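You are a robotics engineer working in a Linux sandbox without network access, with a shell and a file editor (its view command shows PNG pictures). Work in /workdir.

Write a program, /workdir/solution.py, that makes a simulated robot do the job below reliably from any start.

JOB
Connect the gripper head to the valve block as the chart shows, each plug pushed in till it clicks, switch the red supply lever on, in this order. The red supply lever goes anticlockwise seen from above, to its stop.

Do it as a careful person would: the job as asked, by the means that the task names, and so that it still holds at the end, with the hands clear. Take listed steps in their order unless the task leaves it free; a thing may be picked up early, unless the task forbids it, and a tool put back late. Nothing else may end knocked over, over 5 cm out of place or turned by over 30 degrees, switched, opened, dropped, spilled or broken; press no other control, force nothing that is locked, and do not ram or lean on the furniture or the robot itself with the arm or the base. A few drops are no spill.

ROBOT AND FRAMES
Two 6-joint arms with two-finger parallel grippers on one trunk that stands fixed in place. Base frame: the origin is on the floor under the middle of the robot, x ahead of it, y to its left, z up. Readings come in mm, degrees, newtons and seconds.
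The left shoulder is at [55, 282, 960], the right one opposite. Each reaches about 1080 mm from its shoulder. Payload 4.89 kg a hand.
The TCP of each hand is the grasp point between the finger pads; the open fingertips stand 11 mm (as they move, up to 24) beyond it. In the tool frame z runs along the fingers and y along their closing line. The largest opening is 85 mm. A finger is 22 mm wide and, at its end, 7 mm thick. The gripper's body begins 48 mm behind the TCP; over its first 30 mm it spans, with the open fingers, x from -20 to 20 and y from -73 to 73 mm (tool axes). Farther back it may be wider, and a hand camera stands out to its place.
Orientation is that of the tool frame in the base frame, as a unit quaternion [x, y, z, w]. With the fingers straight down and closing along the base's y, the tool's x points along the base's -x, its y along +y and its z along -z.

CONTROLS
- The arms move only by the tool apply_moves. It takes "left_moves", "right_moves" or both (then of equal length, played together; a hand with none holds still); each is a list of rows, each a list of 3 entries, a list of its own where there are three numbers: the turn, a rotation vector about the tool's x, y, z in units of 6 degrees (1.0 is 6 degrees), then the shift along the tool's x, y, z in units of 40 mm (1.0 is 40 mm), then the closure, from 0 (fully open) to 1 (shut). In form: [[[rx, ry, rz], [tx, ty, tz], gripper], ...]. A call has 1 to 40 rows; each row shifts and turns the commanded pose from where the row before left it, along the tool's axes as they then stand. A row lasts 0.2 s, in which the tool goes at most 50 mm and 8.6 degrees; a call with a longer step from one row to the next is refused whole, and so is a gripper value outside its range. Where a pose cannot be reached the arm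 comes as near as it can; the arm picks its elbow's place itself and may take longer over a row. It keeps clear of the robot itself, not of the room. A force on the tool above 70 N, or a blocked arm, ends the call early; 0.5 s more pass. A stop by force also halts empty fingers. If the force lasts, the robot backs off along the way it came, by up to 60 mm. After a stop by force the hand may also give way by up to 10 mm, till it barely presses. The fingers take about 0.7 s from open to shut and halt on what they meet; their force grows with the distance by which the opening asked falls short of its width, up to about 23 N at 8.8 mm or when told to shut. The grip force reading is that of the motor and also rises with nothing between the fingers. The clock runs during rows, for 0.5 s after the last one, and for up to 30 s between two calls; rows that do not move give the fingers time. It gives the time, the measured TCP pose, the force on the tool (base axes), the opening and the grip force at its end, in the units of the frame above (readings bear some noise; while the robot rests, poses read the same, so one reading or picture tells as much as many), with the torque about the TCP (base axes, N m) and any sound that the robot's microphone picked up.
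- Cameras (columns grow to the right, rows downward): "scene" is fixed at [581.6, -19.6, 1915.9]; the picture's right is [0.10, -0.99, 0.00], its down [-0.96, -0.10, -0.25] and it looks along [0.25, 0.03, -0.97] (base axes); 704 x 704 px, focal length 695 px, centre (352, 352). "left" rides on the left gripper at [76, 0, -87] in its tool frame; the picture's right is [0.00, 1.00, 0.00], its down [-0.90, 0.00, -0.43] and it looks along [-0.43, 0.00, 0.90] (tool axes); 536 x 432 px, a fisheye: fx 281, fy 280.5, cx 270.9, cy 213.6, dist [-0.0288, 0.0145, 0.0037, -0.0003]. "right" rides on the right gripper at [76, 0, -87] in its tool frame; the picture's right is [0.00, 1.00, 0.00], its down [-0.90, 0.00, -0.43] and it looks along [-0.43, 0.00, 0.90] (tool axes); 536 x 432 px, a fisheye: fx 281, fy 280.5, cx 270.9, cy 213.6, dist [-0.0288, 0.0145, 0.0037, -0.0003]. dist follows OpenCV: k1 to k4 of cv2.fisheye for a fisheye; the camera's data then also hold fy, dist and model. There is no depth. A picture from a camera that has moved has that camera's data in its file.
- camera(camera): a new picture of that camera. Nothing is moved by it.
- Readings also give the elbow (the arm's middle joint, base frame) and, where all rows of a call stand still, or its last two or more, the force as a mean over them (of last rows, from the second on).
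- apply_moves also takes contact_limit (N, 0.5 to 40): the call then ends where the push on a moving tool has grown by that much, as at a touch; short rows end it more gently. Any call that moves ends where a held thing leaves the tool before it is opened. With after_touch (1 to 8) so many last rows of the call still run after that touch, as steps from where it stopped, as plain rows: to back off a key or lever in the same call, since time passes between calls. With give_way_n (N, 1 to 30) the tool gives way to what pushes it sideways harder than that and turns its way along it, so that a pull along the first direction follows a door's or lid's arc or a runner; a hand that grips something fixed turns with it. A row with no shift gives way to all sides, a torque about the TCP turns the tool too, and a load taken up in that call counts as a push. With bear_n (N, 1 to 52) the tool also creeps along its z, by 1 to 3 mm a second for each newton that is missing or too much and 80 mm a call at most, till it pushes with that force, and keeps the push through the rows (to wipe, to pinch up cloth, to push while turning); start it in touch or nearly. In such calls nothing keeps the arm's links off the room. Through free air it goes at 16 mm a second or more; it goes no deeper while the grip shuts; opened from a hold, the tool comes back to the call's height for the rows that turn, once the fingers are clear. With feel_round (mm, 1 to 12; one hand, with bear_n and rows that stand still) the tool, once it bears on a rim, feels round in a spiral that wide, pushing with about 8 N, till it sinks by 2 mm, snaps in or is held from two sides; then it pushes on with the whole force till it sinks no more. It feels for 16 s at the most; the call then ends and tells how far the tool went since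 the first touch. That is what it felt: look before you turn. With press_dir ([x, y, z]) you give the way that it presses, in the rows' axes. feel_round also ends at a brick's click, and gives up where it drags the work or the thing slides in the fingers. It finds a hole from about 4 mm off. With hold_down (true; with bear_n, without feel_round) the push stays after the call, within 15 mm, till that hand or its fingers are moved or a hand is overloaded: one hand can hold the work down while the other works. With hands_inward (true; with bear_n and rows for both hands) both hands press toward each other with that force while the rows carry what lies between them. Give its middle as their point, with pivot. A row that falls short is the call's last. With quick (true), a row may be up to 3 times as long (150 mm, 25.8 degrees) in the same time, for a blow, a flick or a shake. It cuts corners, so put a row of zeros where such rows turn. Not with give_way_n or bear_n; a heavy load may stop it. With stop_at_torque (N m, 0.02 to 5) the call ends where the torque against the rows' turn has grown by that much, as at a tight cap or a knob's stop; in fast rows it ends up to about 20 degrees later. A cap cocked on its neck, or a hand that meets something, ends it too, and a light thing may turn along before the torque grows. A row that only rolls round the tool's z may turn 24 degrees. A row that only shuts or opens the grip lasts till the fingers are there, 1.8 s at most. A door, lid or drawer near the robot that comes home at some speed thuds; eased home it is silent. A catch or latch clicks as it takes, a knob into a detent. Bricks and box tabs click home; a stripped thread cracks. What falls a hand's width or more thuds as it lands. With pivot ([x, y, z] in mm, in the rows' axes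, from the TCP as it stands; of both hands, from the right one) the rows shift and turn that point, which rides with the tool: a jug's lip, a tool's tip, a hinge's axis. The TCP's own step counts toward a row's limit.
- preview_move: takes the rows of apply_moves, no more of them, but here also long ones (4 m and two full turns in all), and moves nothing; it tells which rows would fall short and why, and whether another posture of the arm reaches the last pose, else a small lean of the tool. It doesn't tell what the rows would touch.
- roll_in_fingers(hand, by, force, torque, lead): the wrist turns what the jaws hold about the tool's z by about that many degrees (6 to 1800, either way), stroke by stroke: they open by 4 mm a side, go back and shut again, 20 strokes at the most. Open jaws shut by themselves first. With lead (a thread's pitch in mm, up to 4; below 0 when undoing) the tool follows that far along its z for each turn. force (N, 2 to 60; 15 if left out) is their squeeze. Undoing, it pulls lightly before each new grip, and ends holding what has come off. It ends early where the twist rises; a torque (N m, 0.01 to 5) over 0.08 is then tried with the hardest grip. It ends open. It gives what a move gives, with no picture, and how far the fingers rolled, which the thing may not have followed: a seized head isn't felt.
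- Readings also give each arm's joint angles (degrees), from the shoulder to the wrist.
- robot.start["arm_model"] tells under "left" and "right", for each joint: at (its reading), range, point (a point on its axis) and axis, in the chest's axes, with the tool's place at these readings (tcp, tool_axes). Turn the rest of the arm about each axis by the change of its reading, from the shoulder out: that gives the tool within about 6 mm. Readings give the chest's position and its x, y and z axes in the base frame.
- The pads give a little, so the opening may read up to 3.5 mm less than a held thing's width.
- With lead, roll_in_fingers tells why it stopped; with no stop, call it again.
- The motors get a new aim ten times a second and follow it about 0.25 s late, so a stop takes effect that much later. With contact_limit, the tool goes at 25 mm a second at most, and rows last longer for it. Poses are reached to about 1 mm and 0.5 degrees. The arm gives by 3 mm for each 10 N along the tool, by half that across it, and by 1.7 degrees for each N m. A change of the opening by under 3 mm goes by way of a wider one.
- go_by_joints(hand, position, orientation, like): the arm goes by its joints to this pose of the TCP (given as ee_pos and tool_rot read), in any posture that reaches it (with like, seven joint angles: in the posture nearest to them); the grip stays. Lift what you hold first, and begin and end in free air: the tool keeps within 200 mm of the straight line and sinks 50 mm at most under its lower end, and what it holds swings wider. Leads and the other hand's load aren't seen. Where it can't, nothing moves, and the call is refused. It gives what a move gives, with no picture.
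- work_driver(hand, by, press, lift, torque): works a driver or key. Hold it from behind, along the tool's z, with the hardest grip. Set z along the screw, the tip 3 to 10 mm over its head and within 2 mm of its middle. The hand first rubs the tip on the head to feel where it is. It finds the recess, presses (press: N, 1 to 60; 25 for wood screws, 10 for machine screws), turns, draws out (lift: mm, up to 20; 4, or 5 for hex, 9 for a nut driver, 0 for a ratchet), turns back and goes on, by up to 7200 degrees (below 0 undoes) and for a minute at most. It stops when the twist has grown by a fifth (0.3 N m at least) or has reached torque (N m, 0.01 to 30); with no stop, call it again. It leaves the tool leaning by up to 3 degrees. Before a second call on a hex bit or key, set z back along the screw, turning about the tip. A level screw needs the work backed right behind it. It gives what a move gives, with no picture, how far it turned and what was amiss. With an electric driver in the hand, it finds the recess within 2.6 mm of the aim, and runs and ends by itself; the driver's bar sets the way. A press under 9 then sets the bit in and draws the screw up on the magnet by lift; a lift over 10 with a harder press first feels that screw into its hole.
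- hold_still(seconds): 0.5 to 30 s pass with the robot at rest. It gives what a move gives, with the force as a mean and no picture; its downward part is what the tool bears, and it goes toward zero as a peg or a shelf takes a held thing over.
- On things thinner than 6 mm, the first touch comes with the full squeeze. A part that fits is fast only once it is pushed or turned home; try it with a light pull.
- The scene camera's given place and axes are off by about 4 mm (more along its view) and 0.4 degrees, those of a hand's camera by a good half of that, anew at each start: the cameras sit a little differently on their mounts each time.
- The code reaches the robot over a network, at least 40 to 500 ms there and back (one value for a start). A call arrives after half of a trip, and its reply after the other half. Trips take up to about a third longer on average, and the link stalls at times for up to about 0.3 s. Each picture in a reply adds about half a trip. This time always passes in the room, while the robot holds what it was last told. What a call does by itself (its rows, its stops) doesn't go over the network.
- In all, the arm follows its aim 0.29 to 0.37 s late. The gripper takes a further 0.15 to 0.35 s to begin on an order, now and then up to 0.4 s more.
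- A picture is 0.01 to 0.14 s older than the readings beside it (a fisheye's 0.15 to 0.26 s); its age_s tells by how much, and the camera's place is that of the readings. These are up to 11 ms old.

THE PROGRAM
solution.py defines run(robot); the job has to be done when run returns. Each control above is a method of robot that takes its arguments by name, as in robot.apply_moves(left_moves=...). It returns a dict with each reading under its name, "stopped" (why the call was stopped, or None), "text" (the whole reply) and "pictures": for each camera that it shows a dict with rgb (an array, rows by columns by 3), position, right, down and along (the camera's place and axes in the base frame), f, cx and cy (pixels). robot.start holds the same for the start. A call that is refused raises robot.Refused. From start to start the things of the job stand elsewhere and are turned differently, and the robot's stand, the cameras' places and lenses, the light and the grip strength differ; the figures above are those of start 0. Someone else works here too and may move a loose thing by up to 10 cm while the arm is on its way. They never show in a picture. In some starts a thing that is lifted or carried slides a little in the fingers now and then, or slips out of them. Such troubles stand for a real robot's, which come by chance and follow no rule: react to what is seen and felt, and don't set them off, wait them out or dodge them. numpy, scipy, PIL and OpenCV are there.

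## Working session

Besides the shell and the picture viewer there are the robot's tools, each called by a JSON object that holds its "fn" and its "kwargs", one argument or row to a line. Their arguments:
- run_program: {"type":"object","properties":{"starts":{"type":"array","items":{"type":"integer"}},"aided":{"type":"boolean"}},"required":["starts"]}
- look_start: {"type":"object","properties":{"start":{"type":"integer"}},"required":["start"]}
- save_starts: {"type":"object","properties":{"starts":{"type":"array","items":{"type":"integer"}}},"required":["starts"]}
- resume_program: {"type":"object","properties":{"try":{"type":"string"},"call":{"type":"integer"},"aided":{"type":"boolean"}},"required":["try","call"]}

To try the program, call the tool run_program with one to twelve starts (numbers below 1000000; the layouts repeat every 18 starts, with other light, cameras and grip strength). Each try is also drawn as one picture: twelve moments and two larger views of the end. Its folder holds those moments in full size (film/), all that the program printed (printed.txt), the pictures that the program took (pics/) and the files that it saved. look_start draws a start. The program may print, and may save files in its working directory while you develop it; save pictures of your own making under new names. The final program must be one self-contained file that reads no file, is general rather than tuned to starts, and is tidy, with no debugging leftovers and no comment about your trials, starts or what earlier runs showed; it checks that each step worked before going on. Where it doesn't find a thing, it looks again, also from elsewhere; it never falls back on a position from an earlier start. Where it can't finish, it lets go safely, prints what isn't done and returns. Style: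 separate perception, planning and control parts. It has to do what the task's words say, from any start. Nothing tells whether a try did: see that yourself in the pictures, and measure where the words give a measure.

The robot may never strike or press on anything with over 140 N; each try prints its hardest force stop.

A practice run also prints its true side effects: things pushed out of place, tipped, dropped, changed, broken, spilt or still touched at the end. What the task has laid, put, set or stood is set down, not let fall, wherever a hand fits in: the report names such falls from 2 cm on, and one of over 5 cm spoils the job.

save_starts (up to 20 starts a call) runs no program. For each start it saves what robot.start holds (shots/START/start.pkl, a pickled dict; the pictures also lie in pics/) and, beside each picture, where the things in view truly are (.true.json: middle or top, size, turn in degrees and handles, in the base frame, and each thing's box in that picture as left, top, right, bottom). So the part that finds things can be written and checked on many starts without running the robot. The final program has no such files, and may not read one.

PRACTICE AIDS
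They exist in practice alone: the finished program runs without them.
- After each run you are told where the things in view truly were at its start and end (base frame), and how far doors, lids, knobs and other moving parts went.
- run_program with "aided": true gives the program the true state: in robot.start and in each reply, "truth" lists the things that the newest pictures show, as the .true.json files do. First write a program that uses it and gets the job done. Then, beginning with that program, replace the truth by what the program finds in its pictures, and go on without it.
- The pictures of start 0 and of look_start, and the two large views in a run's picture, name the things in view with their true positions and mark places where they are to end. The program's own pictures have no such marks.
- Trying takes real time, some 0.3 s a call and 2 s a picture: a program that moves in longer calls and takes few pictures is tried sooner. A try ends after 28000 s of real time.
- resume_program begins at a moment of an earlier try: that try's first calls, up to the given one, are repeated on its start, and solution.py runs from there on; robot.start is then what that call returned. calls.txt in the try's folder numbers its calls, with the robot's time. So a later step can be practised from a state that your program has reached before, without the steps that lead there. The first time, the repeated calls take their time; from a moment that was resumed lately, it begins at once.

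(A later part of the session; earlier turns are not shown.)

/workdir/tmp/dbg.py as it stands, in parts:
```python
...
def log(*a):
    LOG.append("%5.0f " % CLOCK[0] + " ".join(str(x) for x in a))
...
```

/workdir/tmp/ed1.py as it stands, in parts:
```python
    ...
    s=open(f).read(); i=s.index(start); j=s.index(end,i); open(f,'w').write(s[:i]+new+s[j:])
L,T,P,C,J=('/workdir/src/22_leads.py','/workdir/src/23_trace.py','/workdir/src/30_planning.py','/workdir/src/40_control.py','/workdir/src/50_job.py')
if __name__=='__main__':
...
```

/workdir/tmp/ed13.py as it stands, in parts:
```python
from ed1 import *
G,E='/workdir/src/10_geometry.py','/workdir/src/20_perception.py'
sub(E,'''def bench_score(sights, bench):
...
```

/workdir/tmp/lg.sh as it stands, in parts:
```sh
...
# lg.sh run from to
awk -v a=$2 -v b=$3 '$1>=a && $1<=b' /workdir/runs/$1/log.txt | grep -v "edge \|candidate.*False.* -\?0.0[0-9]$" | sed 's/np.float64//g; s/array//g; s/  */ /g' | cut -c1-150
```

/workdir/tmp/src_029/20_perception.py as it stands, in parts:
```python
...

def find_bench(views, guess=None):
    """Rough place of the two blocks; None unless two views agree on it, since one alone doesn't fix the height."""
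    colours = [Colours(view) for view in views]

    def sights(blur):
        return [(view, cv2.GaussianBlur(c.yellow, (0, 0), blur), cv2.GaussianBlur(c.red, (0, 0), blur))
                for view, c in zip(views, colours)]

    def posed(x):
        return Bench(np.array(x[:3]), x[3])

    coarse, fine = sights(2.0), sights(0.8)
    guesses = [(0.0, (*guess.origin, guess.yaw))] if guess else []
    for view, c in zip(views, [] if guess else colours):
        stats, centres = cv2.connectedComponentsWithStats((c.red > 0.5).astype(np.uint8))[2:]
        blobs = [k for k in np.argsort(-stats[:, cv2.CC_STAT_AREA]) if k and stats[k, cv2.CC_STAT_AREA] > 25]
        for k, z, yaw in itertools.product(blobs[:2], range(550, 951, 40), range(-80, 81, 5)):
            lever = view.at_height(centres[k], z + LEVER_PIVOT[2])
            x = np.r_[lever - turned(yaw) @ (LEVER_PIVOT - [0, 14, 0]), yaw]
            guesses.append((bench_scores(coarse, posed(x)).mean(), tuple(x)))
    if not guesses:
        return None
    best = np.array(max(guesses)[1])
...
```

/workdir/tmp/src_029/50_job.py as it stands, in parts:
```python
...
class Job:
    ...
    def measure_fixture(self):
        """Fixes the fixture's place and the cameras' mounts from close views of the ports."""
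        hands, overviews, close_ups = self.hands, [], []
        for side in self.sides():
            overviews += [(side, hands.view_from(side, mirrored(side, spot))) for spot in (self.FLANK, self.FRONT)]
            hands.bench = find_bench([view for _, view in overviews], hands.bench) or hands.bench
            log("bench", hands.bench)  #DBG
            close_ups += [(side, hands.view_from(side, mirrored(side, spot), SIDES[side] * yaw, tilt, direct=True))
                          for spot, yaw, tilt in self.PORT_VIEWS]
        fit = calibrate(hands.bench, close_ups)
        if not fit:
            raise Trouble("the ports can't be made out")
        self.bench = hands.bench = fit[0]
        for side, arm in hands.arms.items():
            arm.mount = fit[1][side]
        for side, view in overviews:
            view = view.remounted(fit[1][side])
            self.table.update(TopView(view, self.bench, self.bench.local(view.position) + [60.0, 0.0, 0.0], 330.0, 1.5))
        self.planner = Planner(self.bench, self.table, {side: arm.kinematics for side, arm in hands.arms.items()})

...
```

{"fn": "run_program", "kwargs": {
  "starts": [7209,18015,100009,100011,100016,2,11,16],
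  "aided": true
}}

```text
start 7209: the program ran to its end; ended at 59 s after 33 calls; force stops 0; side effects: none; picture: runs/030_start7209/film.png
truly, at the start (base frame, mm): blue air line middle [854.0, 407.0, 732.0]; air coupling middle [1006.0, 387.0, 737.0], turned -102.0 degrees; air coupling middle [931.0, 372.0, 737.0], turned -102.0 degrees; blue air line middle [756.0, 338.0, 733.0]; air coupling middle [908.0, 316.0, 737.0], turned -103.0 degrees; air coupling middle [833.0, 301.0, 737.0], turned -103.0 degrees; blue air line middle [697.0, 234.0, 733.0]; air coupling middle [850.0, 228.0, 737.0], turned -97.0 degrees; air coupling middle [777.0, 205.0, 737.0], turned -97.0 degrees; blue air line middle [888.0, -324.0, 733.0]; air coupling middle [953.0, -269.0, 737.0], turned -62.0 degrees; air coupling middle [1029.0, -264.0, 737.0], turned -62.0 degrees; grey sensor lead middle [860.0, -444.0, 734.0]; sensor plug middle [929.0, -395.0, 737.0], turned -67.0 degrees; sensor plug middle [1006.0, -397.0, 737.0], turned -67.0 degrees; grey sensor lead middle [712.0, -466.0, 733.0]
truly, at the end (base frame, mm): blue air line middle [854.0, 407.0, 732.0]; air coupling middle [1006.0, 387.0, 737.0], turned -102.0 degrees; air coupling middle [931.0, 372.0, 737.0], turned -102.0 degrees; blue air line middle [756.0, 338.0, 733.0]; air coupling middle [908.0, 316.0, 737.0], turned -103.0 degrees; air coupling middle [833.0, 301.0, 737.0], turned -103.0 degrees; blue air line middle [697.0, 234.0, 733.0]; air coupling middle [850.0, 228.0, 737.0], turned -97.0 degrees; air coupling middle [777.0, 205.0, 737.0], turned -97.0 degrees; blue air line middle [888.0, -324.0, 733.0]; air coupling middle [953.0, -269.0, 737.0], turned -62.0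 degrees; air coupling middle [1029.0, -264.0, 737.0], turned -62.0 degrees; grey sensor lead middle [860.0, -444.0, 734.0]; sensor plug middle [929.0, -395.0, 737.0], turned -67.0 degrees; sensor plug middle [1006.0, -397.0, 737.0], turned -67.0 degrees; grey sensor lead middle [712.0, -466.0, 733.0]
58.9 0    59 Done: all leads are connected and the supply is on.

start 18015: the program ran to its end; ended at 61 s after 33 calls; force stops 0; side effects: none; picture: runs/030_start18015/film.png
truly, at the start (base frame, mm): blue air line middle [716.0, 415.0, 729.0]; air coupling middle [865.0, 377.0, 737.0], turned -111.0 degrees; air coupling middle [788.0, 372.0, 737.0], turned -111.0 degrees; blue air line middle [857.0, 230.0, 735.0]; air coupling middle [1004.0, 241.0, 737.0], turned -80.0 degrees; air coupling middle [940.0, 198.0, 737.0], turned -80.0 degrees; blue air line middle [688.0, 290.0, 733.0]; air coupling middle [822.0, 214.0, 737.0], turned -124.0 degrees; air coupling middle [746.0, 227.0, 737.0], turned -124.0 degrees; blue air line middle [870.0, -261.0, 735.0]; air coupling middle [949.0, -219.0, 737.0], turned -91.0 degrees; air coupling middle [1018.0, -251.0, 737.0], turned -91.0 degrees; grey sensor lead middle [869.0, -418.0, 736.0]; sensor plug middle [933.0, -358.0, 737.0], turned -76.0 degrees; sensor plug middle [1008.0, -372.0, 737.0], turned -76.0 degrees; grey sensor lead middle [797.0, -405.0, 733.0]
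truly, at the end (base frame, mm): blue air line middle [716.0, 415.0, 729.0]; air coupling middle [865.0, 377.0, 737.0], turned -111.0 degrees; air coupling middle [788.0, 372.0, 737.0], turned -111.0 degrees; blue air line middle [857.0, 230.0, 735.0]; air coupling middle [1004.0, 241.0, 737.0], turned -80.0 degrees; air coupling middle [940.0, 198.0, 737.0], turned -80.0 degrees; blue air line middle [688.0, 290.0, 733.0]; air coupling middle [822.0, 214.0, 737.0], turned -124.0 degrees; air coupling middle [746.0, 227.0, 737.0], turned -124.0 degrees; blue air line middle [870.0, -261.0, 735.0]; air coupling middle [949.0, -219.0, 737.0], turned -91.0 degrees; air coupling middle [1018.0, -251.0, 737.0], turned -91.0 degrees; grey sensor lead middle [869.0, -418.0, 736.0]; sensor plug middle [933.0, -358.0, 737.0], turned -76.0 degrees; sensor plug middle [1008.0, -372.0, 737.0], turned -76.0 degrees; grey sensor lead middle [797.0, -405.0, 733.0]
61.2 0    61 Done: all leads are connected and the supply is on.

start 100009: the program ran to its end; ended at 67 s after 33 calls; force stops 0; side effects: none; picture: runs/030_start100009/film.png
truly, at the start (base frame, mm): blue air line middle [806.0, 286.0, 733.0]; air coupling middle [960.0, 275.0, 737.0], turned -99.0 degrees; air coupling middle [886.0, 255.0, 737.0], turned -99.0 degrees; blue air line middle [940.0, 140.0, 733.0]; air coupling middle [1065.0, 222.0, 737.0], turned -53.0 degrees; air coupling middle [1028.0, 155.0, 737.0], turned -53.0 degrees; blue air line middle [680.0, 116.0, 732.0]; air coupling middle [833.0, 109.0, 737.0], turned -97.0 degrees; air coupling middle [760.0, 87.0, 737.0], turned -97.0 degrees; blue air line middle [890.0, -405.0, 734.0]; air coupling middle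 [977.0, -392.0, 737.0], turned -89.0 degrees; air coupling middle [1039.0, -407.0, 737.0], turned -84.0 degrees; grey sensor lead middle [907.0, -431.0, 739.0]; sensor plug middle [977.0, -465.0, 737.0], turned 75.0 degrees; sensor plug middle [1046.0, -499.0, 738.0], turned 59.0 degrees; grey sensor lead middle [785.0, -559.0, 733.0]
truly, at the end (base frame, mm): blue air line middle [806.0, 286.0, 733.0]; air coupling middle [960.0, 275.0, 737.0], turned -99.0 degrees; air coupling middle [886.0, 255.0, 737.0], turned -99.0 degrees; blue air line middle [940.0, 140.0, 733.0]; air coupling middle [1065.0, 222.0, 737.0], turned -53.0 degrees; air coupling middle [1028.0, 155.0, 737.0], turned -53.0 degrees; blue air line middle [680.0, 116.0, 732.0]; air coupling middle [833.0, 109.0, 737.0], turned -97.0 degrees; air coupling middle [760.0, 87.0, 737.0], turned -97.0 degrees; blue air line middle [890.0, -405.0, 734.0]; air coupling middle [977.0, -392.0, 737.0], turned -89.0 degrees; air coupling middle [1039.0, -407.0, 737.0], turned -84.0 degrees; grey sensor lead middle [907.0, -431.0, 739.0]; sensor plug middle [977.0, -465.0, 737.0], turned 75.0 degrees; sensor plug middle [1046.0, -499.0, 738.0], turned 59.0 degrees; grey sensor lead middle [785.0, -559.0, 733.0]
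66.8 0    67 Done: all leads are connected and the supply is on.

start 100011: the program ran to its end; ended at 69 s after 33 calls; force stops 0; side effects: none; picture: runs/030_start100011/film.png
truly, at the start (base frame, mm): blue air line middle [781.0, 386.0, 733.0]; air coupling middle [935.0, 388.0, 737.0], turned -94.0 degrees; air coupling middle [863.0, 362.0, 737.0], turned -94.0 degrees; blue air line middle [925.0, 373.0, 734.0]; air coupling middle [1047.0, 290.0, 737.0], turned -118.0 degrees; air coupling middle [970.0, 296.0, 737.0], turned -118.0 degrees; blue air line middle [778.0, 256.0, 733.0]; air coupling middle [930.0, 229.0, 737.0], turned -105.0 degrees; air coupling middle [854.0, 217.0, 737.0], turned -105.0 degrees; blue air line middle [856.0, -322.0, 733.0]; air coupling middle [935.0, -291.0, 737.0], turned -81.0 degrees; air coupling middle [1009.0, -310.0, 737.0], turned -81.0 degrees; grey sensor lead middle [838.0, -406.0, 733.0]; sensor plug middle [911.0, -382.0, 737.0], turned -61.0 degrees; sensor plug middle [987.0, -375.0, 737.0], turned -61.0 degrees; grey sensor lead middle [772.0, -449.0, 733.0]
truly, at the end (base frame, mm): blue air line middle [781.0, 386.0, 733.0]; air coupling middle [935.0, 388.0, 737.0], turned -94.0 degrees; air coupling middle [863.0, 362.0, 737.0], turned -94.0 degrees; blue air line middle [925.0, 373.0, 734.0]; air coupling middle [1047.0, 290.0, 737.0], turned -118.0 degrees; air coupling middle [970.0, 296.0, 737.0], turned -118.0 degrees; blue air line middle [778.0, 256.0, 733.0]; air coupling middle [930.0, 229.0, 737.0], turned -105.0 degrees; air coupling middle [854.0, 217.0, 737.0], turned -105.0 degrees; blue air line middle [856.0, -322.0, 733.0]; air coupling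 middle [935.0, -291.0, 737.0], turned -81.0 degrees; air coupling middle [1009.0, -310.0, 737.0], turned -81.0 degrees; grey sensor lead middle [838.0, -406.0, 733.0]; sensor plug middle [911.0, -382.0, 737.0], turned -61.0 degrees; sensor plug middle [987.0, -375.0, 737.0], turned -61.0 degrees; grey sensor lead middle [772.0, -449.0, 733.0]
69.3 0    69 Done: all leads are connected and the supply is on.

start 100016: the program ran to its end; ended at 68 s after 33 calls; force stops 0; side effects: none; picture: runs/030_start100016/film.png
truly, at the start (base frame, mm): blue air line middle [809.0, 375.0, 733.0]; air coupling middle [963.0, 378.0, 737.0], turned -94.0 degrees; air coupling middle [891.0, 351.0, 737.0], turned -94.0 degrees; blue air line middle [848.0, 329.0, 733.0]; air coupling middle [1001.0, 307.0, 737.0], turned -109.0 degrees; air coupling middle [925.0, 300.0, 737.0], turned -109.0 degrees; blue air line middle [637.0, 150.0, 732.0]; air coupling middle [782.0, 202.0, 737.0], turned -75.0 degrees; air coupling middle [722.0, 154.0, 737.0], turned -75.0 degrees; blue air line middle [698.0, -330.0, 733.0]; air coupling middle [761.0, -274.0, 737.0], turned -61.0 degrees; air coupling middle [838.0, -266.0, 737.0], turned -61.0 degrees; grey sensor lead middle [767.0, -405.0, 733.0]; sensor plug middle [843.0, -366.0, 737.0], turned -75.0 degrees; sensor plug middle [918.0, -377.0, 737.0], turned -75.0 degrees; grey sensor lead middle [703.0, -464.0, 733.0]
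truly, at the end (base frame, mm): blue air line middle [809.0, 375.0, 733.0]; air coupling middle [963.0, 378.0, 737.0], turned -94.0 degrees; air coupling middle [891.0, 351.0, 737.0], turned -94.0 degrees; blue air line middle [848.0, 329.0, 733.0]; air coupling middle [1001.0, 307.0, 737.0], turned -109.0 degrees; air coupling middle [925.0, 300.0, 737.0], turned -109.0 degrees; blue air line middle [637.0, 150.0, 732.0]; air coupling middle [782.0, 202.0, 737.0], turned -75.0 degrees; air coupling middle [722.0, 154.0, 737.0], turned -75.0 degrees; blue air line middle [698.0, -330.0, 733.0]; air coupling middle [761.0, -274.0, 737.0], turned -61.0 degrees; air coupling middle [838.0, -266.0, 737.0], turned -61.0 degrees; grey sensor lead middle [767.0, -405.0, 733.0]; sensor plug middle [843.0, -366.0, 737.0], turned -75.0 degrees; sensor plug middle [918.0, -377.0, 737.0], turned -75.0 degrees; grey sensor lead middle [703.0, -464.0, 733.0]
67.9 0    68 Done: all leads are connected and the supply is on.

start 2: the program ran to its end; ended at 62 s after 33 calls; force stops 0; side effects: none; picture: runs/030_start2/film.png
truly, at the start (base frame, mm): blue air line middle [356.0, 141.0, 733.0]; air coupling middle [478.0, 234.0, 737.0], turned -57.0 degrees; air coupling middle [436.0, 170.0, 737.0], turned -57.0 degrees; blue air line middle [530.0, 184.0, 733.0]; air coupling middle [629.0, 302.0, 737.0], turned -45.0 degrees; air coupling middle [602.0, 231.0, 737.0], turned -45.0 degrees; blue air line middle [620.0, 136.0, 734.0]; air coupling middle [718.0, 229.0, 737.0], turned -30.0 degrees; air coupling middle [710.0, 153.0, 737.0], turned -30.0 degrees; blue air line middle [983.0, -242.0, 733.0]; air coupling middle [1003.0, -160.0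, 737.0], turned -26.0 degrees; air coupling middle [1062.0, -110.0, 737.0], turned -26.0 degrees; grey sensor lead middle [889.0, -421.0, 733.0]; sensor plug middle [928.0, -345.0, 737.0], turned -40.0 degrees; sensor plug middle [996.0, -311.0, 737.0], turned -39.0 degrees; grey sensor lead middle [993.0, -441.0, 733.0]
truly, at the end (base frame, mm): blue air line middle [356.0, 141.0, 733.0]; air coupling middle [478.0, 234.0, 737.0], turned -57.0 degrees; air coupling middle [436.0, 170.0, 737.0], turned -57.0 degrees; blue air line middle [530.0, 184.0, 733.0]; air coupling middle [629.0, 302.0, 737.0], turned -45.0 degrees; air coupling middle [602.0, 231.0, 737.0], turned -45.0 degrees; blue air line middle [620.0, 136.0, 734.0]; air coupling middle [718.0, 229.0, 737.0], turned -30.0 degrees; air coupling middle [710.0, 153.0, 737.0], turned -30.0 degrees; blue air line middle [983.0, -242.0, 733.0]; air coupling middle [1003.0, -160.0, 737.0], turned -26.0 degrees; air coupling middle [1062.0, -110.0, 737.0], turned -26.0 degrees; grey sensor lead middle [889.0, -421.0, 733.0]; sensor plug middle [928.0, -345.0, 737.0], turned -40.0 degrees; sensor plug middle [996.0, -311.0, 737.0], turned -39.0 degrees; grey sensor lead middle [993.0, -441.0, 733.0]
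61.7 0    62 Done: all leads are connected and the supply is on.

start 11: the program ran to its end; ended at 65 s after 33 calls; force stops 0; side effects: none; picture: runs/030_start11/film.png
truly, at the start (base frame, mm): blue air line middle [382.0, 157.0, 733.0]; air coupling middle [512.0, 240.0, 737.0], turned -62.0 degrees; air coupling middle [465.0, 180.0, 737.0], turned -62.0 degrees; blue air line middle [560.0, 150.0, 733.0]; air coupling middle [696.0, 223.0, 737.0], turned -66.0 degrees; air coupling middle [644.0, 166.0, 737.0], turned -66.0 degrees; blue air line middle [548.0, -131.0, 733.0]; air coupling middle [594.0, 16.0, 737.0], turned -22.0 degrees; air coupling middle [597.0, -61.0, 737.0], turned -22.0 degrees; blue air line middle [956.0, -190.0, 735.0]; air coupling middle [990.0, -108.0, 737.0], turned -48.0 degrees; air coupling middle [1063.0, -83.0, 737.0], turned -48.0 degrees; grey sensor lead middle [950.0, -356.0, 733.0]; sensor plug middle [999.0, -286.0, 737.0], turned -48.0 degrees; sensor plug middle [1072.0, -262.0, 737.0], turned -48.0 degrees; grey sensor lead middle [946.0, -426.0, 733.0]
truly, at the end (base frame, mm): blue air line middle [382.0, 157.0, 733.0]; air coupling middle [512.0, 240.0, 737.0], turned -62.0 degrees; air coupling middle [465.0, 180.0, 737.0], turned -62.0 degrees; blue air line middle [560.0, 150.0, 733.0]; air coupling middle [696.0, 223.0, 737.0], turned -66.0 degrees; air coupling middle [644.0, 166.0, 737.0], turned -66.0 degrees; blue air line middle [548.0, -131.0, 733.0]; air coupling middle [594.0, 16.0, 737.0], turned -22.0 degrees; air coupling middle [597.0, -61.0, 737.0], turned -22.0 degrees; blue air line middle [956.0, -190.0, 735.0]; air coupling middle [990.0, -108.0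, 737.0], turned -48.0 degrees; air coupling middle [1063.0, -83.0, 737.0], turned -48.0 degrees; grey sensor lead middle [950.0, -356.0, 733.0]; sensor plug middle [999.0, -286.0, 737.0], turned -48.0 degrees; sensor plug middle [1072.0, -262.0, 737.0], turned -48.0 degrees; grey sensor lead middle [946.0, -426.0, 733.0]
64.8 0    65 Done: all leads are connected and the supply is on.

start 16: the program ran to its end; ended at 57 s after 33 calls; force stops 0; side effects: none; picture: runs/030_start16/film.png
truly, at the start (base frame, mm): blue air line middle [340.0, 144.0, 732.0]; air coupling middle [469.0, 228.0, 737.0], turned -62.0 degrees; air coupling middle [422.0, 167.0, 737.0], turned -62.0 degrees; blue air line middle [376.0, 71.0, 733.0]; air coupling middle [509.0, 149.0, 737.0], turned -64.0 degrees; air coupling middle [459.0, 91.0, 737.0], turned -64.0 degrees; blue air line middle [673.0, 88.0, 787.0]; air coupling middle [717.0, 189.0, 737.0], turned -14.0 degrees; air coupling middle [731.0, 114.0, 737.0], turned -14.0 degrees; blue air line middle [967.0, -345.0, 733.0]; air coupling middle [991.0, -271.0, 737.0], turned -9.0 degrees; air coupling middle [1032.0, -207.0, 737.0], turned -9.0 degrees; grey sensor lead middle [962.0, -252.0, 733.0]; sensor plug middle [979.0, -169.0, 737.0], turned -24.0 degrees; sensor plug middle [1037.0, -118.0, 737.0], turned -24.0 degrees; grey sensor lead middle [955.0, -500.0, 733.0]
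truly, at the end (base frame, mm): blue air line middle [340.0, 144.0, 732.0]; air coupling middle [469.0, 228.0, 737.0], turned -62.0 degrees; air coupling middle [422.0, 167.0, 737.0], turned -62.0 degrees; blue air line middle [376.0, 71.0, 733.0]; air coupling middle [509.0, 149.0, 737.0], turned -64.0 degrees; air coupling middle [459.0, 91.0, 737.0], turned -64.0 degrees; blue air line middle [673.0, 88.0, 787.0]; air coupling middle [717.0, 189.0, 737.0], turned -14.0 degrees; air coupling middle [731.0, 114.0, 737.0], turned -14.0 degrees; blue air line middle [967.0, -345.0, 733.0]; air coupling middle [991.0, -271.0, 737.0], turned -9.0 degrees; air coupling middle [1032.0, -207.0, 737.0], turned -9.0 degrees; grey sensor lead middle [962.0, -252.0, 733.0]; sensor plug middle [979.0, -169.0, 737.0], turned -24.0 degrees; sensor plug middle [1037.0, -118.0, 737.0], turned -24.0 degrees; grey sensor lead middle [955.0, -500.0, 733.0]
56.9 0    57 Done: all leads are connected and the supply is on.
```

```bash
cd /workdir; for d in runs/030_*; do echo == $d; cat $d/log.txt | sed 's/array//g; s/np.float64//g' | tr -s ' ' | cut -c1-170; done
```

```text
== runs/030_start100009
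 8 scores [15.8 14.9 15.4] [ 865.8 -132. 727.2 0.8]
 16 scores [14.9 15.4] [ 862.9 -133.1 720.1 2.1]
 16 bench Bench(origin=([ 862.9, -133.1, 720.1]), yaw=(2.062333824555682))
 38 scores [14.5 15.5 12.3 15.5] [ 864.9 -130.7 717.5 2. ]
 38 bench Bench(origin=([ 864.9, -130.7, 717.5]), yaw=(2.047943410208541))
 48 calibration 49 [7, 4, 8, 4, 9, 4, 9, 4] [0.1 0.3] [ 862.4 -129.6 730. 0.2 -1.5 1.4 -2.2 0. 0.1 0.1 -0.9 0.4 -1.9 -0.1 0.2 -0.2]
 61 [0.9 0.9 0.8 0.9 0.9 0.9] 0.23912126
 61 [0.8 0.9 0.9 0.9 0.8 0.9] 0.41666043
 61 The chart says: 1-B, 2-D, 3-A, 4-C, 5-F, 6-E
 67 Not done: these ports have no plug: 1, 2, 3, 4, 5, 6, A, B, C, D, E, F.
 67 Done: all leads are connected and the supply is on.
== runs/030_start100011
 8 scores [15.6 15.1 15.4] [811.3 -31.3 728.7 0.6]
 16 scores [14.8 14.5] [811.5 -33.8 722.5 2.3]
 16 bench Bench(origin=([811.5, -33.8, 722.5]), yaw=(2.3102813390006145))
 39 scores [14.4 14.3 12. 15.5] [813.8 -31.5 720.7 1.7]
 39 bench Bench(origin=([813.8, -31.5, 720.7]), yaw=(1.7162757279524534))
 51 calibration 50 [7, 4, 8, 4, 9, 5, 9, 4] [0.2 0.4] [813.1 -29.8 729.2 -0.2 0.1 -0.4 -0.1 -0.2 -0. 0.1 0.5 -0.4 1.1 -0.1 -0.1 0.2]
 64 [0.9 0.9 0.8 0.9 0.9 0.9] 0.20816308
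 64 [0.8 0.9 0.9 0.9 0.9 0.9] 0.39265996
 64 The chart says: 1-B, 2-D, 3-A, 4-C, 5-F, 6-E
 69 Not done: these ports have no plug: 1, 2, 3, 4, 5, 6, A, B, C, D, E, F.
 69 Done: all leads are connected and the supply is on.
== runs/030_start100016
 8 scores [14.3 15.2 15.1] [811. -32.4 730.8 0.6]
 15 scores [15. 14.9] [812.6 -34.6 717.7 2.4]
 15 bench Bench(origin=([812.6, -34.6, 717.7]), yaw=(2.4299906327143725))
 38 scores [14.6 12.9 11.8 15.4] [813.9 -33.9 728.5 0.2]
 38 bench Bench(origin=([813.9, -33.9, 728.5]), yaw=(0.1935799026230729))
 49 calibration 50 [6, 4, 8, 4, 9, 5, 9, 5] [0.2 0.4] [813.1 -30.3 728.8 -0. 3.5 -3.4 3.3 -0.2 -0.1 -0.2 -0.8 0.9 -2.2 0.1 0.2 0.1]
 63 [0.9 0.9 0.8 0.9 0.9 0.9] 0.24232924
 63 [0.8 1. 0.9 1. 0.9 0.9] 0.36105287
 63 The chart says: 1-B, 2-D, 3-A, 4-C, 5-F, 6-E
 68 Not done: these ports have no plug: 1, 2, 3, 4, 5, 6, A, B, C, D, E, F.
 68 Done: all leads are connected and the supply is on.
== runs/030_start11
 8 scores [15.8 13.7 15.5] [740. -81.2 723.3 45.2]
 15 scores [14.8 15.5] [737.6 -88.7 731.1 46.8]
 15 bench Bench(origin=([737.6, -88.7, 731.1]), yaw=(46.83135268390144))
 36 scores [14.4 15.5 13. 15.5] [737.8 -80.6 723.3 46. ]
 36 bench Bench(origin=([737.8, -80.6, 723.3]), yaw=(46.03608372751907))
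 47 calibration 52 [8, 4, 9, 3, 9, 5, 9, 5] [0.2 0.5] [737.5 -83. 729.8 44.9 0.1 -1.6 0.1 -0.3 -0.3 0. 1.4 -0.3 3.7 -0. -0.2 0.3]
 60 [0.8 0.9 0.8 0.9 0.9 0.9] 0.17325956
 60 [0.7 0.9 0.9 0.9 0.9 0.9] 0.316512
 60 The chart says: 1-B, 2-D, 3-A, 4-C, 5-F, 6-E
 65 Not done: these ports have no plug: 1, 2, 3, 4, 5, 6, A, B, C, D, E, F.
 65 Done: all leads are connected and the supply is on.
== runs/030_start16
 7 scores [14.6 12.9 15.5] [742.3 -83.4 724. 45.9]
 14 scores [15.2 14.7] [738.6 -81.9 713.9 47.4]
 14 bench Bench(origin=([738.6, -81.9, 713.9]), yaw=(47.42788015449962))
 32 scores [14.9 14.3 11.4 14.8] [739.7 -81.7 715.8 47.8]
 32 bench Bench(origin=([739.7, -81.7, 715.8]), yaw=(47.793237209568886))
 41 calibration 51 [8, 4, 8, 5, 9, 5, 8, 4] [0.3 0.6] [737.2 -82.4 731. 45. -1.3 0.5 4. -0.2 -0.2 0.1 1.1 2.3 -3.2 -0.2 0. -0.2]
 53 [0.8 0.8 0.8 0.8 0.8 0.9] 0.14447749
 53 [0.7 0.9 0.9 0.9 0.9 0.8] 0.34904706
 53 The chart says: 1-B, 2-D, 3-A, 4-C, 5-F, 6-E
 57 Not done: these ports have no plug: 1, 2, 3, 4, 5, 6, A, B, C, D, E, F.
 57 Done: all leads are connected and the supply is on.
== runs/030_start18015
 7 scores [15.7 14.6 15.3] [812.9 -26.7 732. 0.6]
 14 scores [15.1 15.5] [812.4 -32.3 723.1 2.2]
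 14 bench Bench(origin=([812.4, -32.3, 723.1]), yaw=(2.2363222633077866))
 34 scores [14.3 15.1 12. 15.3] [816.9 -29. 719.6 1.5]
 34 bench Bench(origin=([816.9, -29. , 719.6]), yaw=(1.5253092489456033))
 44 calibration 49 [7, 4, 8, 4, 9, 5, 8, 4] [0.2 0.3] [813.1 -29.5 729.1 -0.1 0.1 -1. -3.3 0.1 -0.2 0.1 0.2 -0.3 -1.3 0.1 -0.4 -0. ]
 56 [0.9 0.9 0.8 0.8 0.9 0.9] 0.25346297
 56 [0.8 0.9 0.9 1. 0.9 0.9] 0.39200336
 56 The chart says: 1-B, 2-D, 3-A, 4-C, 5-F, 6-E
 61 Not done: these ports have no plug: 1, 2, 3, 4, 5, 6, A, B, C, D, E, F.
 61 Done: all leads are connected and the supply is on.
== runs/030_start2
 7 scores [15. 7.6 15.4] [740. -81.4 724.8 45.5]
 15 scores [15. 15.4] [740.1 -86.5 724.2 47.3]
 15 bench Bench(origin=([740.1, -86.5, 724.2]), yaw=(47.25745659536257))
 35 scores [14.8 15.4 11.9 15.7] [739.7 -84.2 722.8 46.5]
 35 bench Bench(origin=([739.7, -84.2, 722.8]), yaw=(46.50522602699028))
 45 calibration 50 [6, 4, 9, 4, 9, 5, 9, 4] [0.2 0.4] [737.5 -82.6 728.3 44.8 1.3 -1.3 2.1 -0.2 -0. -0. 0.7 -1.6 1.9 0.2 0. 0.3]
 57 [0.9 0.9 0.8 0.9 0.9 0.9] 0.27688253
 57 [0.8 0.9 0.9 0.9 0.8 0.9] 0.4068172
 57 The chart says: 1-B, 2-D, 3-A, 4-C, 5-F, 6-E
 62 Not done: these ports have no plug: 1, 2, 3, 4, 5, 6, A, B, C, D, E, F.
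 62 Done: all leads are connected and the supply is on.
== runs/030_start7209
 7 scores [15.3 14.5 15.2] [816.3 -27.8 724.7 0.6]
 14 scores [15. 15.5] [814. -33.5 724.6 1.8]
 14 bench Bench(origin=([814. , -33.5, 724.6]), yaw=(1.7554448589004035))
 32 scores [14.9 15.5 11.8 15.7] [814.1 -32.5 724.2 1.2]
 32 bench Bench(origin=([814.1, -32.5, 724.2]), yaw=(1.1705049953572715))
 42 calibration 50 [7, 4, 9, 4, 9, 5, 8, 4] [0.2 0.4] [813.1 -29.7 730.2 -0. 0. -0.1 2.6 -0.3 -0.1 -0.3 0.4 -1.7 -0.1 -0.3 0. -0.2]
 54 [0.9 0.8 0.8 0.9 0.9 0.9] 0.2639799
 54 [0.8 1. 0.9 1. 0.9 0.9] 0.3687715
 54 The chart says: 1-B, 2-D, 3-A, 4-C, 5-F, 6-E
 59 Not done: these ports have no plug: 1, 2, 3, 4, 5, 6, A, B, C, D, E, F.
 59 Done: all leads are connected and the supply is on.
```

```bash
cd /workdir; python3 - <<'E'
import re
def sub(p,a,b):
    s=open(p).read(); assert s.count(a)==1,(p,a,s.count(a)); open(p,'w').write(s.replace(a,b))
P='src/20_perception.py'; J='src/50_job.py'
sub(P,'def find_bench(views, guess=None):','def find_bench(views):')
sub(P,'''    guesses = [(0.0, (*guess.origin, guess.yaw))] if guess else []
    for view, c in zip(views, [] if guess else colours):
''','''    guesses = []
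    for view, c in zip(views, colours):
''')
sub(J,'''            hands.bench = find_bench([view for _, view in overviews], hands.bench) or hands.bench
            log("bench", hands.bench)  #DBG
''','')
E
./build.sh tmp/dbg.py; python3 tmp/lint.py solution.py | tail -5; cat src/22_leads.py src/23_trace.py
```

```text
unused attr tool 1163
undefined []
1932 lines; 14 over 120; 199 max


@dataclass(eq=False)
class Plug:
    """A level plug: its middle and heading in the bench frame."""
    kind: str
    centre: np.ndarray
    yaw: float
    misfit: float = 0.0
    since: int = 0
    seen: int = 0

    def along(self, offset):
        return self.centre + offset * heading(self.yaw)

    def local(self, points):
        return (points - self.centre) @ turned(self.yaw)

    def distance(self, points):
        """How far points on the table are from the plug's axis."""
        local = self.local(points)
        return np.hypot(local[:, 0] - np.clip(local[:, 0], BODY_REAR, PLUG_TIP - 3.0), local[:, 1])

    def matches(self, other):
        return self.kind == other.kind and np.linalg.norm(self.along(-6.0) - other.along(-6.0)) < 11.0


def seated_plug(name, gap=0.0):
    return Plug(PORT_KIND[name], np.array([-SEATED_DEPTH - gap, PORT_Y[name], PORT_Z]), 0.0)


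def gaps_in_ports(top, names):
    """How far the plug in each port stands out, in a view at the ports' height; infinite where none shows."""
    plugs = {name: top.fit_plug(PORT_KIND[name], seated_plug(name, 8.0).centre, [0.0]) for name in names}
    log("   ports", *["%s %.1f %.1f %.0f %.2f;" % (n, *(p.centre - [-SEATED_DEPTH, PORT_Y[n], 0])[:2], p.yaw, p.misfit) for n, p in plugs.items()])  #DBG
    gaps = {name: -SEATED_DEPTH - plug.centre[0] for name, plug in plugs.items()
            if plug.misfit < 0.2 and abs(plug.centre[1] - PORT_Y[name]) < 4.0}
    flush = np.clip(np.median([0.0, *gaps.values()]), -1.0, 0.0)
    return {name: gaps.get(name, np.inf) - flush for name in names}


def clear_of_hand(view, points, opening):
    """Whether a hand camera sees these points past its own fingers."""
    rays = (points - view.position) @ view.axes @ CAMERA_AXES_IN_TOOL.T
    steps = (FINGER_HALF_WIDTH + 2.0 - CAMERA_IN_TOOL[0]) / np.minimum(rays[..., 0], -1e-6)
    y, z = np.abs(steps * rays[..., 1]), CAMERA_IN_TOOL[2] + steps * rays[..., 2]
    tip = FINGER_REACH + 4.0 - 11.0 * (opening / FULL_OPENING) ** 2
    finger = (z < tip) & (y > 0.36 * opening) & (y < opening / 2 + 14.0 + 1.1 * np.maximum(tip - 20.0 - z, 0.0))
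    return ~finger & (z > -35.0)


def plug_outline(points, eye, kind, blur):
    """Soft masks of a plug's coloured parts and of all of it, as seen from an eye at points in its own frame."""
    rays = points - eye
    lean, skew = rays[:, 0] / rays[:, 2], rays[:, 1] / rays[:, 2]
    along, across = eye[0] - eye[2] * lean, eye[1] - eye[2] * skew
    stretch = np.sqrt(1.0 + skew ** 2)
    miss = np.abs(across) / stretch
    nearest = along - lean * across * skew / stretch ** 2
    end_blur = blur * np.sqrt(1.0 + (lean / stretch) ** 2)

    def soft(inside):
        return 0.5 + 0.5 * np.tanh(inside)

    def cylinder(rear, front, radius):
        chord = lean * np.sqrt(np.maximum(radius ** 2 - miss ** 2, 0.0)) / stretch
        ends = soft((nearest + np.abs(chord) - rear) / end_blur) * soft((front - nearest + np.abs(chord)) / end_blur)
        return soft((radius - miss) / blur) * ends, soft((BODY_FRONT - nearest - chord) / end_blur)

    barrel, on_body = cylinder(BODY_REAR, COLLAR_FRONT, PLUG_RADIUS)
    relief = cylinder(PLUG_TAIL, BODY_REAR, RELIEF_RADIUS)[0]
    pin = cylinder(COLLAR_FRONT, PLUG_TIP, PIN_RADIUS[kind])[0]
    coloured = np.maximum(barrel * on_body, relief * (1.0 - barrel * (1.0 - on_body)))
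    return coloured, np.maximum(np.maximum(barrel, relief), pin)


def mismatch(seen, expected):
    return np.sum((seen - expected) ** 2) / (np.sum(seen ** 2) + np.sum(expected ** 2) + 1e-6)


def best_fit(misses, guesses, scale, steps):
    """The best of the least-squares fits from several guesses."""
    fits = (least_squares(misses, guess, x_scale=scale, max_nfev=steps) for guess in guesses)
    return min(fits, key=lambda fit: fit.cost).x


class TopView:
    """A hand camera's picture laid out flat at one height, on a grid of bench points."""

    def __init__(self, view, bench, middle, half, step, opening=FULL_OPENING, boxes=FIXED_BOXES, z=PLUG_RADIUS):
        self.step, self.z = step, z
        self.corner = np.asarray(middle[:2], float) - half
        span = np.arange(0.0, 2 * half + step / 2, step)
        self.points = grid(self.corner[0] + span, self.corner[1] + span, [z])[:, :, 0]
        self.eye = bench.local(view.position)
        world = bench.world(self.points)
        colours = Colours(view)
        rows, columns = np.indices(colours.light.shape)
        lit = (np.hypot(columns - view.centre[0], rows - view.centre[1]) < 0.98 * view.focal[0]).astype(np.float32)
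        self.seen = ((view.sample(lit, world) > 0.99) & clear_of_hand(view, world, opening)
                     & ~hidden_by(boxes, self.eye, self.points))
        self.body = {kind: view.sample(mask, world) * self.seen for kind, mask in colours.body.items()}
        layers = view.sample(colours.layers, world)
        self.contrast = (layers - self._ground(layers)) * self.seen[..., None]
        self.thing = ramp(np.linalg.norm(self.contrast * [1.0, 1.5, 1.5], axis=-1), 0.07, 0.2)

    def _ground(self, layers):
        """The colours of the surface under the leads."""
        skip = max(int(round(3.0 / self.step)), 1)
        unseen = ~self.seen[::skip, ::skip]
        nearest = ndimage.distance_transform_edt(unseen, return_distances=False, return_indices=True)
        coarse = np.clip((layers[::skip, ::skip][tuple(nearest)] - [3.0, 0, 0]) * 90 + [0, 128, 128], 0, 255)
        median = cv2.medianBlur(coarse.round().astype(np.uint8), 15).astype(np.float32)
        ground = (median - [0, 128, 128]) / 90 + [3.0, 0, 0]
        return cv2.resize(ground.astype(np.float32), None, fx=skip, fy=skip)[:layers.shape[0], :layers.shape[1]]

    def at(self, image, points):
        cells = np.moveaxis((np.asarray(points)[..., :2] - self.corner) / self.step, -1, 0)
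        return ndimage.map_coordinates(image.astype(np.float32, copy=False), cells, order=1)

    def apparent(self, point):
        """Where a point at another height shows in this view."""
        return self.eye + (point - self.eye) * (self.z - self.eye[2]) / (point[2] - self.eye[2])

    def _fit(self, kind, spot, guesses):
        """The plugs round a spot, fitted from the best of some guesses.  A guess gives (x, y, yaw) for each plug."""
        near = self.seen & (np.linalg.norm(self.points - spot, axis=-1) < 36.0)
        points, body, thing = self.points[near], self.body[kind][near], self.thing[near]
        blur = 0.6 + np.linalg.norm(spot - self.eye) / 350.0

        def posed(x):
            return [Plug(kind, np.r_[pose[:2], self.z], wrap(pose[2])) for pose in np.reshape(x, (-1, 3))]

        def outline(x):
            return np.max([plug_outline(p.local(points), p.local(self.eye), kind, blur) for p in posed(x)], axis=0)

        def misses(x):
            coloured, whole = outline(x)
            return np.r_[body - coloured, 0.7 * whole * (1.0 - thing), 0.25 * (1.0 - whole) * thing]

        starts = []
        for x in sorted(guesses, key=lambda x: np.sum(misses(x) ** 2)):
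            if len(starts) < 2 * len(x) // 3 and all(np.abs(wrap(x - other)[2::3]).max() > 100.0 for other in starts):
                starts.append(x)
        best = best_fit(misses, starts, np.resize([1, 1, 4], len(starts[0])), 12)
        plugs, coloured = posed(best), outline(best)[0]
        body = body * np.any([np.linalg.norm(points - plug.along(-4.0), axis=1) < 19.0 for plug in plugs], axis=0)
        for plug in plugs:
            plug.misfit = mismatch(body, coloured) if np.sum(coloured) * self.step ** 2 > 150.0 * len(plugs) else 1.0
        return plugs

    def _guess(self, spot, yaw):
        lean = (spot - self.eye) / (spot - self.eye)[2]
        return np.r_[spot[:2] + (6.0 + 2.0 * lean @ heading(yaw)) * heading(yaw)[:2], yaw]

    def fit_plug(self, kind, spot, yaws=range(0, 360, 20)):
        """The plug whose coloured body shows at this spot."""
        return self._fit(kind, spot, [self._guess(spot, yaw) for yaw in yaws])[0]

    def fit_pair(self, kind, spot):
        """Two plugs whose bodies touch near this spot; none where too little of their colour shows."""
        body = self.body[kind] * (np.linalg.norm(self.points - spot, axis=-1) < 30.0)
        if body.sum() * self.step ** 2 < 460.0:
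            return []
        spot = np.average(self.points, axis=(0, 1), weights=np.dstack([body] * 3))
        offsets = [(7.5 * heading(yaw + 90.0) + stagger * heading(yaw), yaw)
                   for yaw in range(0, 360, 24) for stagger in (-6.0, 0.0, 6.0)]
        return self._fit(kind, spot, [np.r_[self._guess(spot + offset, yaw), self._guess(spot - offset, yaw + turn)]
                                      for offset, yaw in offsets for turn in (0.0, 180.0)])

    def plugs(self):
        found = []
        for kind in (AIR, SENSOR):
            blob = cv2.GaussianBlur(self.body[kind], (0, 0), 3.5 / self.step)
            peaks = (blob > 0.55) & (blob == ndimage.maximum_filter(blob, int(13 / self.step)))
            for spot in self.points[peaks & (edge_distance(self.points) > -60.0)]:
                plug = self.fit_plug(kind, spot)
                pair = self.fit_pair(kind, spot) if plug.misfit > 0.05 else []
                found += pair if pair and pair[0].misfit < min(0.65 * plug.misfit, 0.1) else [plug]
        found.sort(key=lambda plug: plug.misfit)
        return [plug for k, plug in enumerate(found)
                if plug.misfit < 0.2 and not any(plug.matches(p) for p in found[:k])]


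class Table:
    """What is known to lie on the table, pieced together from top views."""

    STEP = 2.0

    def __init__(self):
        self.corner = TABLE_LOW - 60.0
        spans = (np.arange(low, high + 60.0, self.STEP) for low, high in zip(self.corner, TABLE_HIGH))
        self.points = grid(*spans, [PLUG_RADIUS])[:, :, 0]
        self.clutter = np.full(self.points.shape[:2], 0.06, np.float32)
        self.plugs = []
        self.clock = self.disturbed = 0

    def _cells(self, points):
        return np.moveaxis((points[..., :2] - self.corner) / self.STEP, -1, 0)

    def disturb(self):
        """Notes that leads are about to be moved."""
        self.disturbed = self.clock

    def fresh(self):
        """The plugs that were seen since a lead was last moved."""
        return [plug for plug in self.plugs if plug.seen > self.disturbed]

    def update(self, top):
        """Takes in a view.  A plug keeps the time since which it has lain as it does."""
        self.clock += 1
        margin = ndimage.distance_transform_edt(np.pad(top.seen, 1))[1:-1, 1:-1] * top.step
        margin *= np.linalg.norm(top.points - top.eye, axis=-1) < 1.6 * top.eye[2]
        shown = top.at(margin, self.points) > 3.0
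        self.clutter[shown] = top.at(top.thing, self.points[shown]) * (edge_distance(self.points[shown]) > 6.0)
        found = [plug for plug in top.plugs() if top.at(margin, [plug.along(-6.0)])[0] > 3.0]
        for plug in found:
            plug.since = min((old.since for old in self.plugs if old.matches(plug)), default=self.clock)
            plug.seen = self.clock
        self.plugs = found + [old for old in self.plugs if top.at(margin, [old.centre])[0] < 15.0
                              and not any(old.matches(plug) for plug in found)]
        return found

    def take_off(self, plug):
        """Forgets a plug that has been picked up, and its lead where that lay by itself beside the blocks."""
        patches = ndimage.label(ndimage.binary_dilation(self.clutter > 0.4, iterations=3))[0]
        self.plugs = [other for other in self.plugs if not other.matches(plug)]
        cells = self._cells(np.array([p.centre for p in (plug, *self.plugs)]))
        own, *others = ndimage.map_coordinates(patches, cells, order=0)
        if own and others.count(own) < 2:
            self.clutter[(patches == own) & (np.abs(self.points[..., 1]) > 225.0)] = 0.0

    def clutter_at(self, points, blur=0.0):
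        clutter = cv2.GaussianBlur(self.clutter, (0, 0), blur / self.STEP) if blur else self.clutter
        return ndimage.map_coordinates(clutter, self._cells(points), order=1)

    def crowding(self, plug):
        """How much of the ground beside and ahead of a plug's pin is taken up by other things."""
        around = lattice(np.arange(12.0, 47.0, 2.0), np.arange(-20.0, 21.0, 2.0), [0.0])
        around = around[(around[:, 0] > PLUG_TIP + 8.0) | (np.abs(around[:, 1]) > 11.0)]
        return self.clutter_at(plug.centre + around @ turned(plug.yaw).T).mean()


@dataclass
class Seat:
    """How a plug sits in the fingers, against how it was expected to."""
    shift: np.ndarray
    pitch: float
    doubt: float


def seat_in_hand(view, kind, middle, axes, with_pin):
    """Fits the held plug about its expected middle and axes, or gives None.

    The coloured body gives the shift.  The pitch needs the pin, with the table or air lines behind it.
    """
    colours = Colours(view)
    eye = (view.position - middle) @ axes
    onward = np.array([eye[2], 0.0, -eye[0]]) / np.hypot(eye[0], eye[2])
    tip = PLUG_TIP * onward[0] + 3.0
    ahead, across = lattice(np.arange(-27.0, tip + 11.0, 0.5), np.arange(-8.5, 8.6, 0.5)).T
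    points = np.outer(ahead, onward) + np.outer(across, [0.0, 1.0, 0.0])

    def sample(image):
        return view.sample(image, (points @ axes.T + middle)[None])[0]

    body, layers = sample(colours.body[kind]) * (ahead < 12.0), sample(colours.layers)

    def outline(pose):
        shift, turn = np.r_[pose[:2], 0.0], Rotation.from_euler("y", -pose[2], degrees=True).as_matrix()
        return plug_outline((points - shift) @ turn, (eye - shift) @ turn, kind, 0.7)

    def body_misses(pose):
        return np.r_[body - outline(pose)[0], 0.5 * pose[0], pose[1], 10.0 * pose[2]]

    pose = best_fit(body_misses, [np.zeros(3)], [1, 1, 3], 15)
    doubt = 0.0
    if with_pin:
        gap = (np.abs(across - pose[1]) < 5.0) & (ahead > 0.0)
        blue = ramp(colours.blueness, 0.4, 0.6)
        line, halo = (sample(mask) * (ahead > pose[0] + 10.0) for mask in (blue, cv2.dilate(blue, np.ones((5, 5)))))
        bare = layers[gap & (ahead > tip) & (halo < 0.1)]
        ground = np.median(bare[bare[:, 0] >= np.median(bare[:, 0])], axis=0) if len(bare) else np.zeros(3)
        thing = ramp(np.linalg.norm((layers - ground) * [1.0, 1.5, 1.5], axis=-1), 0.1, 0.27) * (1.0 - line)
        weight = (1.0 - halo + line)[gap]

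        def misses(pose):
            coloured, whole = outline(pose)
            return np.r_[body - coloured, 1.5 * weight * (thing - whole)[gap], 0.5 * pose[0], 0.1 * pose[2]]

        pose = best_fit(misses, [pose + [0.0, 0.0, pitch] for pitch in (-8.0, 8.0)], [1, 1, 3], 15)
        doubt = np.mean((weight * (thing - outline(pose)[1])[gap]) ** 2)
    if mismatch(body, outline(pose)[0]) > 0.3:
        return None
    return Seat(np.r_[pose[:2], 0.0], pose[2], doubt)


def trace(top, plug, ends=(), length=LEAD_LENGTH + 30.0):
    """Follows a plug's cable by a beam search over smooth curves.

    Returns the likeliest course as far as it is in plain sight and, for each (point, yaw)
    in ends, how well the cable can be followed into it, from 0 to 1.
    """
    light, red, blue = np.moveaxis(top.contrast, -1, 0)
    signal = (blue - red) / 0.22 if plug.kind == AIR else -light / 0.1 - np.maximum(blue - red - 0.15, 0.0) / 0.1
    signal, seen = signal.astype(np.float32), top.seen.astype(np.float32)
    stride, bends = 4.0, np.array([-17.0, -9.0, -3.5, 0.0, 3.5, 9.0, 17.0])
    beams = np.array([[*(plug.along(PLUG_TAIL) + side * heading(plug.yaw + 90.0))[:2], plug.yaw + 180.0, 0.0]
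                      for side in (-1.5, 0.0, 1.5)])
    courses = beams[:, None, :2]
    quality = np.zeros(len(ends))
    for count in range(1, int(length / stride)):
        parents = np.repeat(np.arange(len(beams)), len(bends))
        bend = np.tile(bends, len(beams))
        yaw = beams[parents, 2] + bend
        ahead = np.column_stack([np.cos(np.radians(yaw)), np.sin(np.radians(yaw))])
        spots, across = beams[parents, :2] + stride * ahead, ahead[:, ::-1] * [-4.5, 4.5]
        middle = top.at(signal, spots)
        flank = np.maximum(np.minimum(top.at(signal, spots + across), top.at(signal, spots - across)), 0.0)
        reward = np.where(top.at(seen, spots) > 0.9, np.clip(middle - 0.7 * flank, 0.0, 1.0), 0.35)
        scores = beams[parents, 3] + reward - (bend / 22.0) ** 2
        order = np.argsort(-scores)
        cells = np.round(np.column_stack([spots / 2.0, yaw / 12.0])[order]).astype(np.int64) @ [1 << 32, 1 << 16, 1]
        keep = order[np.sort(np.unique(cells, return_index=True)[1])[:500]]
        beams = np.column_stack([spots, yaw, scores])[keep]
        courses = np.concatenate([courses[parents[keep]], beams[:, None, :2]], axis=1)
        for k, (point, end_yaw) in enumerate(ends if count * stride > 0.55 * LEAD_LENGTH else ()):
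            there = np.linalg.norm(beams[:, :2] - point[:2], axis=1) < 6.0
            there &= np.abs(wrap(beams[:, 2] - end_yaw)) < 40.0
            if there.any():
                quality[k] = max(quality[k], beams[there, 3].max() / count)
    lost = ndimage.binary_erosion(top.at(signal, courses[0]) < 0.3, np.ones(5))
    return courses[0][:np.argmax(np.r_[lost, True])], quality


def glyph_of(ink):
    """A character's ink, cut out and brought to a standard size."""
    labels = ndimage.label(ink > 0.5)[0]
    inner = labels[len(labels) // 4:-len(labels) // 4]
    if not inner.any():
        return np.zeros(16 * 16)
    stroke = labels == np.bincount(inner[inner > 0]).argmax()
    rows, columns = np.nonzero(stroke)
    ink = ink * ndimage.binary_dilation(stroke, iterations=3)
    height, middle = np.ptp(rows) + 1.0, ((columns.min() + columns.max()) / 2.0, (rows.min() + rows.max()) / 2.0)
    width = max(np.ptp(columns) + 1.0, 0.6 * height)
    cut = cv2.getRectSubPix(ink.astype(np.float32), (int(width * 1.2), int(height * 1.2)), middle)
    glyph = cv2.GaussianBlur(cv2.resize(cut, (16, 16), interpolation=cv2.INTER_AREA), (0, 0), 0.7).ravel()
    return (glyph - glyph.mean()) / (np.linalg.norm(glyph - glyph.mean()) + 1e-9)


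def read_column(cells, kinds, names):
    """The names on a column of tiles, or None where they are in doubt."""
    def sample(name):
        font = cv2.FONT_HERSHEY_COMPLEX if name == "1" else cv2.FONT_HERSHEY_SIMPLEX
        ink = cv2.putText(np.zeros((96, 96), np.uint8), name, (18, 72), font, 2.2, 255, 8, cv2.LINE_AA)
        return glyph_of(ink / 255.0)

    samples = np.array([sample(name) for name in names])
    glyphs = np.array([glyph_of(ramp(cell, np.percentile(cell, 15), np.percentile(cell, 97))) for cell in cells])
    likeness = glyphs @ samples.T - [[kind != PORT_KIND[name] for name in names] for kind in kinds]
    rows, columns = linear_sum_assignment(-likeness)
    log(likeness[rows, columns].round(2), min(likeness[a, columns[a]] + likeness[b, columns[b]] - likeness[a, columns[b]] - likeness[b, columns[a]] for a, b in itertools.combinations(rows, 2)))  #DBG
    return [names[k] for k in columns] if likeness[rows, columns].min() > 0.55 else None


def read_chart(view, bench):
    """The chart's (valve port, head port) pairs, or None where it can't be read in this view."""
    down, right = grid(np.arange(260.0, -20.0, -0.5), np.arange(260.0, -260.0, -0.5)).transpose(2, 0, 1)
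    slope = np.array([np.sin(np.radians(CHART_LEAN)), 0.0, np.cos(np.radians(CHART_LEAN))])
    points = bench.world(CHART_FOOT + down[..., None] * slope + right[..., None] * [0.0, 1.0, 0.0])
    light, red, blue = np.moveaxis(view.sample(Colours(view).layers, points), -1, 0)
    paper_red, paper_blue = np.median(red[140:420, 400:640]), np.median(blue[140:420, 400:640])
    coloured = (red < paper_red - 0.16) & (light > 0)
    boxes = []
    for (across,) in ndimage.find_objects(ndimage.label(ndimage.grey_closing(coloured.mean(axis=0), 61) > 0.35)[0]):
        filled = ndimage.label(ndimage.binary_closing(coloured[:, across].mean(axis=1) > 0.3, iterations=14))[0]
        if 50 < across.stop - across.start < 130 and filled.any():
            rows = np.flatnonzero(filled == np.bincount(filled[filled > 0]).argmax())
            boxes.append((across.start, rows[0], across.stop - across.start, len(rows)))
    if len(boxes) != 2 or abs(boxes[0][3] - boxes[1][3]) > 25 or boxes[0][3] < 200:
        return None
    columns, middles = [], []
    for (left, top, width, height), names in zip(boxes, (VALVE_PORTS, HEAD_PORTS)):
        pitch, inner = height / len(names), slice(left + width // 6, left + width - width // 6)
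        cuts = [np.s_[int(top + (k + 0.08) * pitch):int(top + (k + 0.92) * pitch), inner] for k in range(len(names))]
        kinds = [AIR if np.percentile(blue[cut], 70) > paper_blue + 0.12 else SENSOR for cut in cuts]
        columns.append(read_column([np.exp(light[cut]) for cut in cuts], kinds, names))
        middles.append(top + (np.arange(len(names)) + 0.5) * pitch)
    if None in columns:
        return None
    across = np.linspace(boxes[0][0] + boxes[0][2], boxes[1][0], 60)
    darkest = ndimage.minimum_filter1d(light, 13, axis=0)
    lines = [[ndimage.map_coordinates(darkest, [np.linspace(a, b, 60), across], order=1).mean() for b in middles[1]]
             for a in middles[0]]
    pairs = [(columns[0][a], columns[1][b]) for a, b in zip(*linear_sum_assignment(lines))]
    return pairs if all(PORT_KIND[a] == PORT_KIND[b] for a, b in pairs) else None
```

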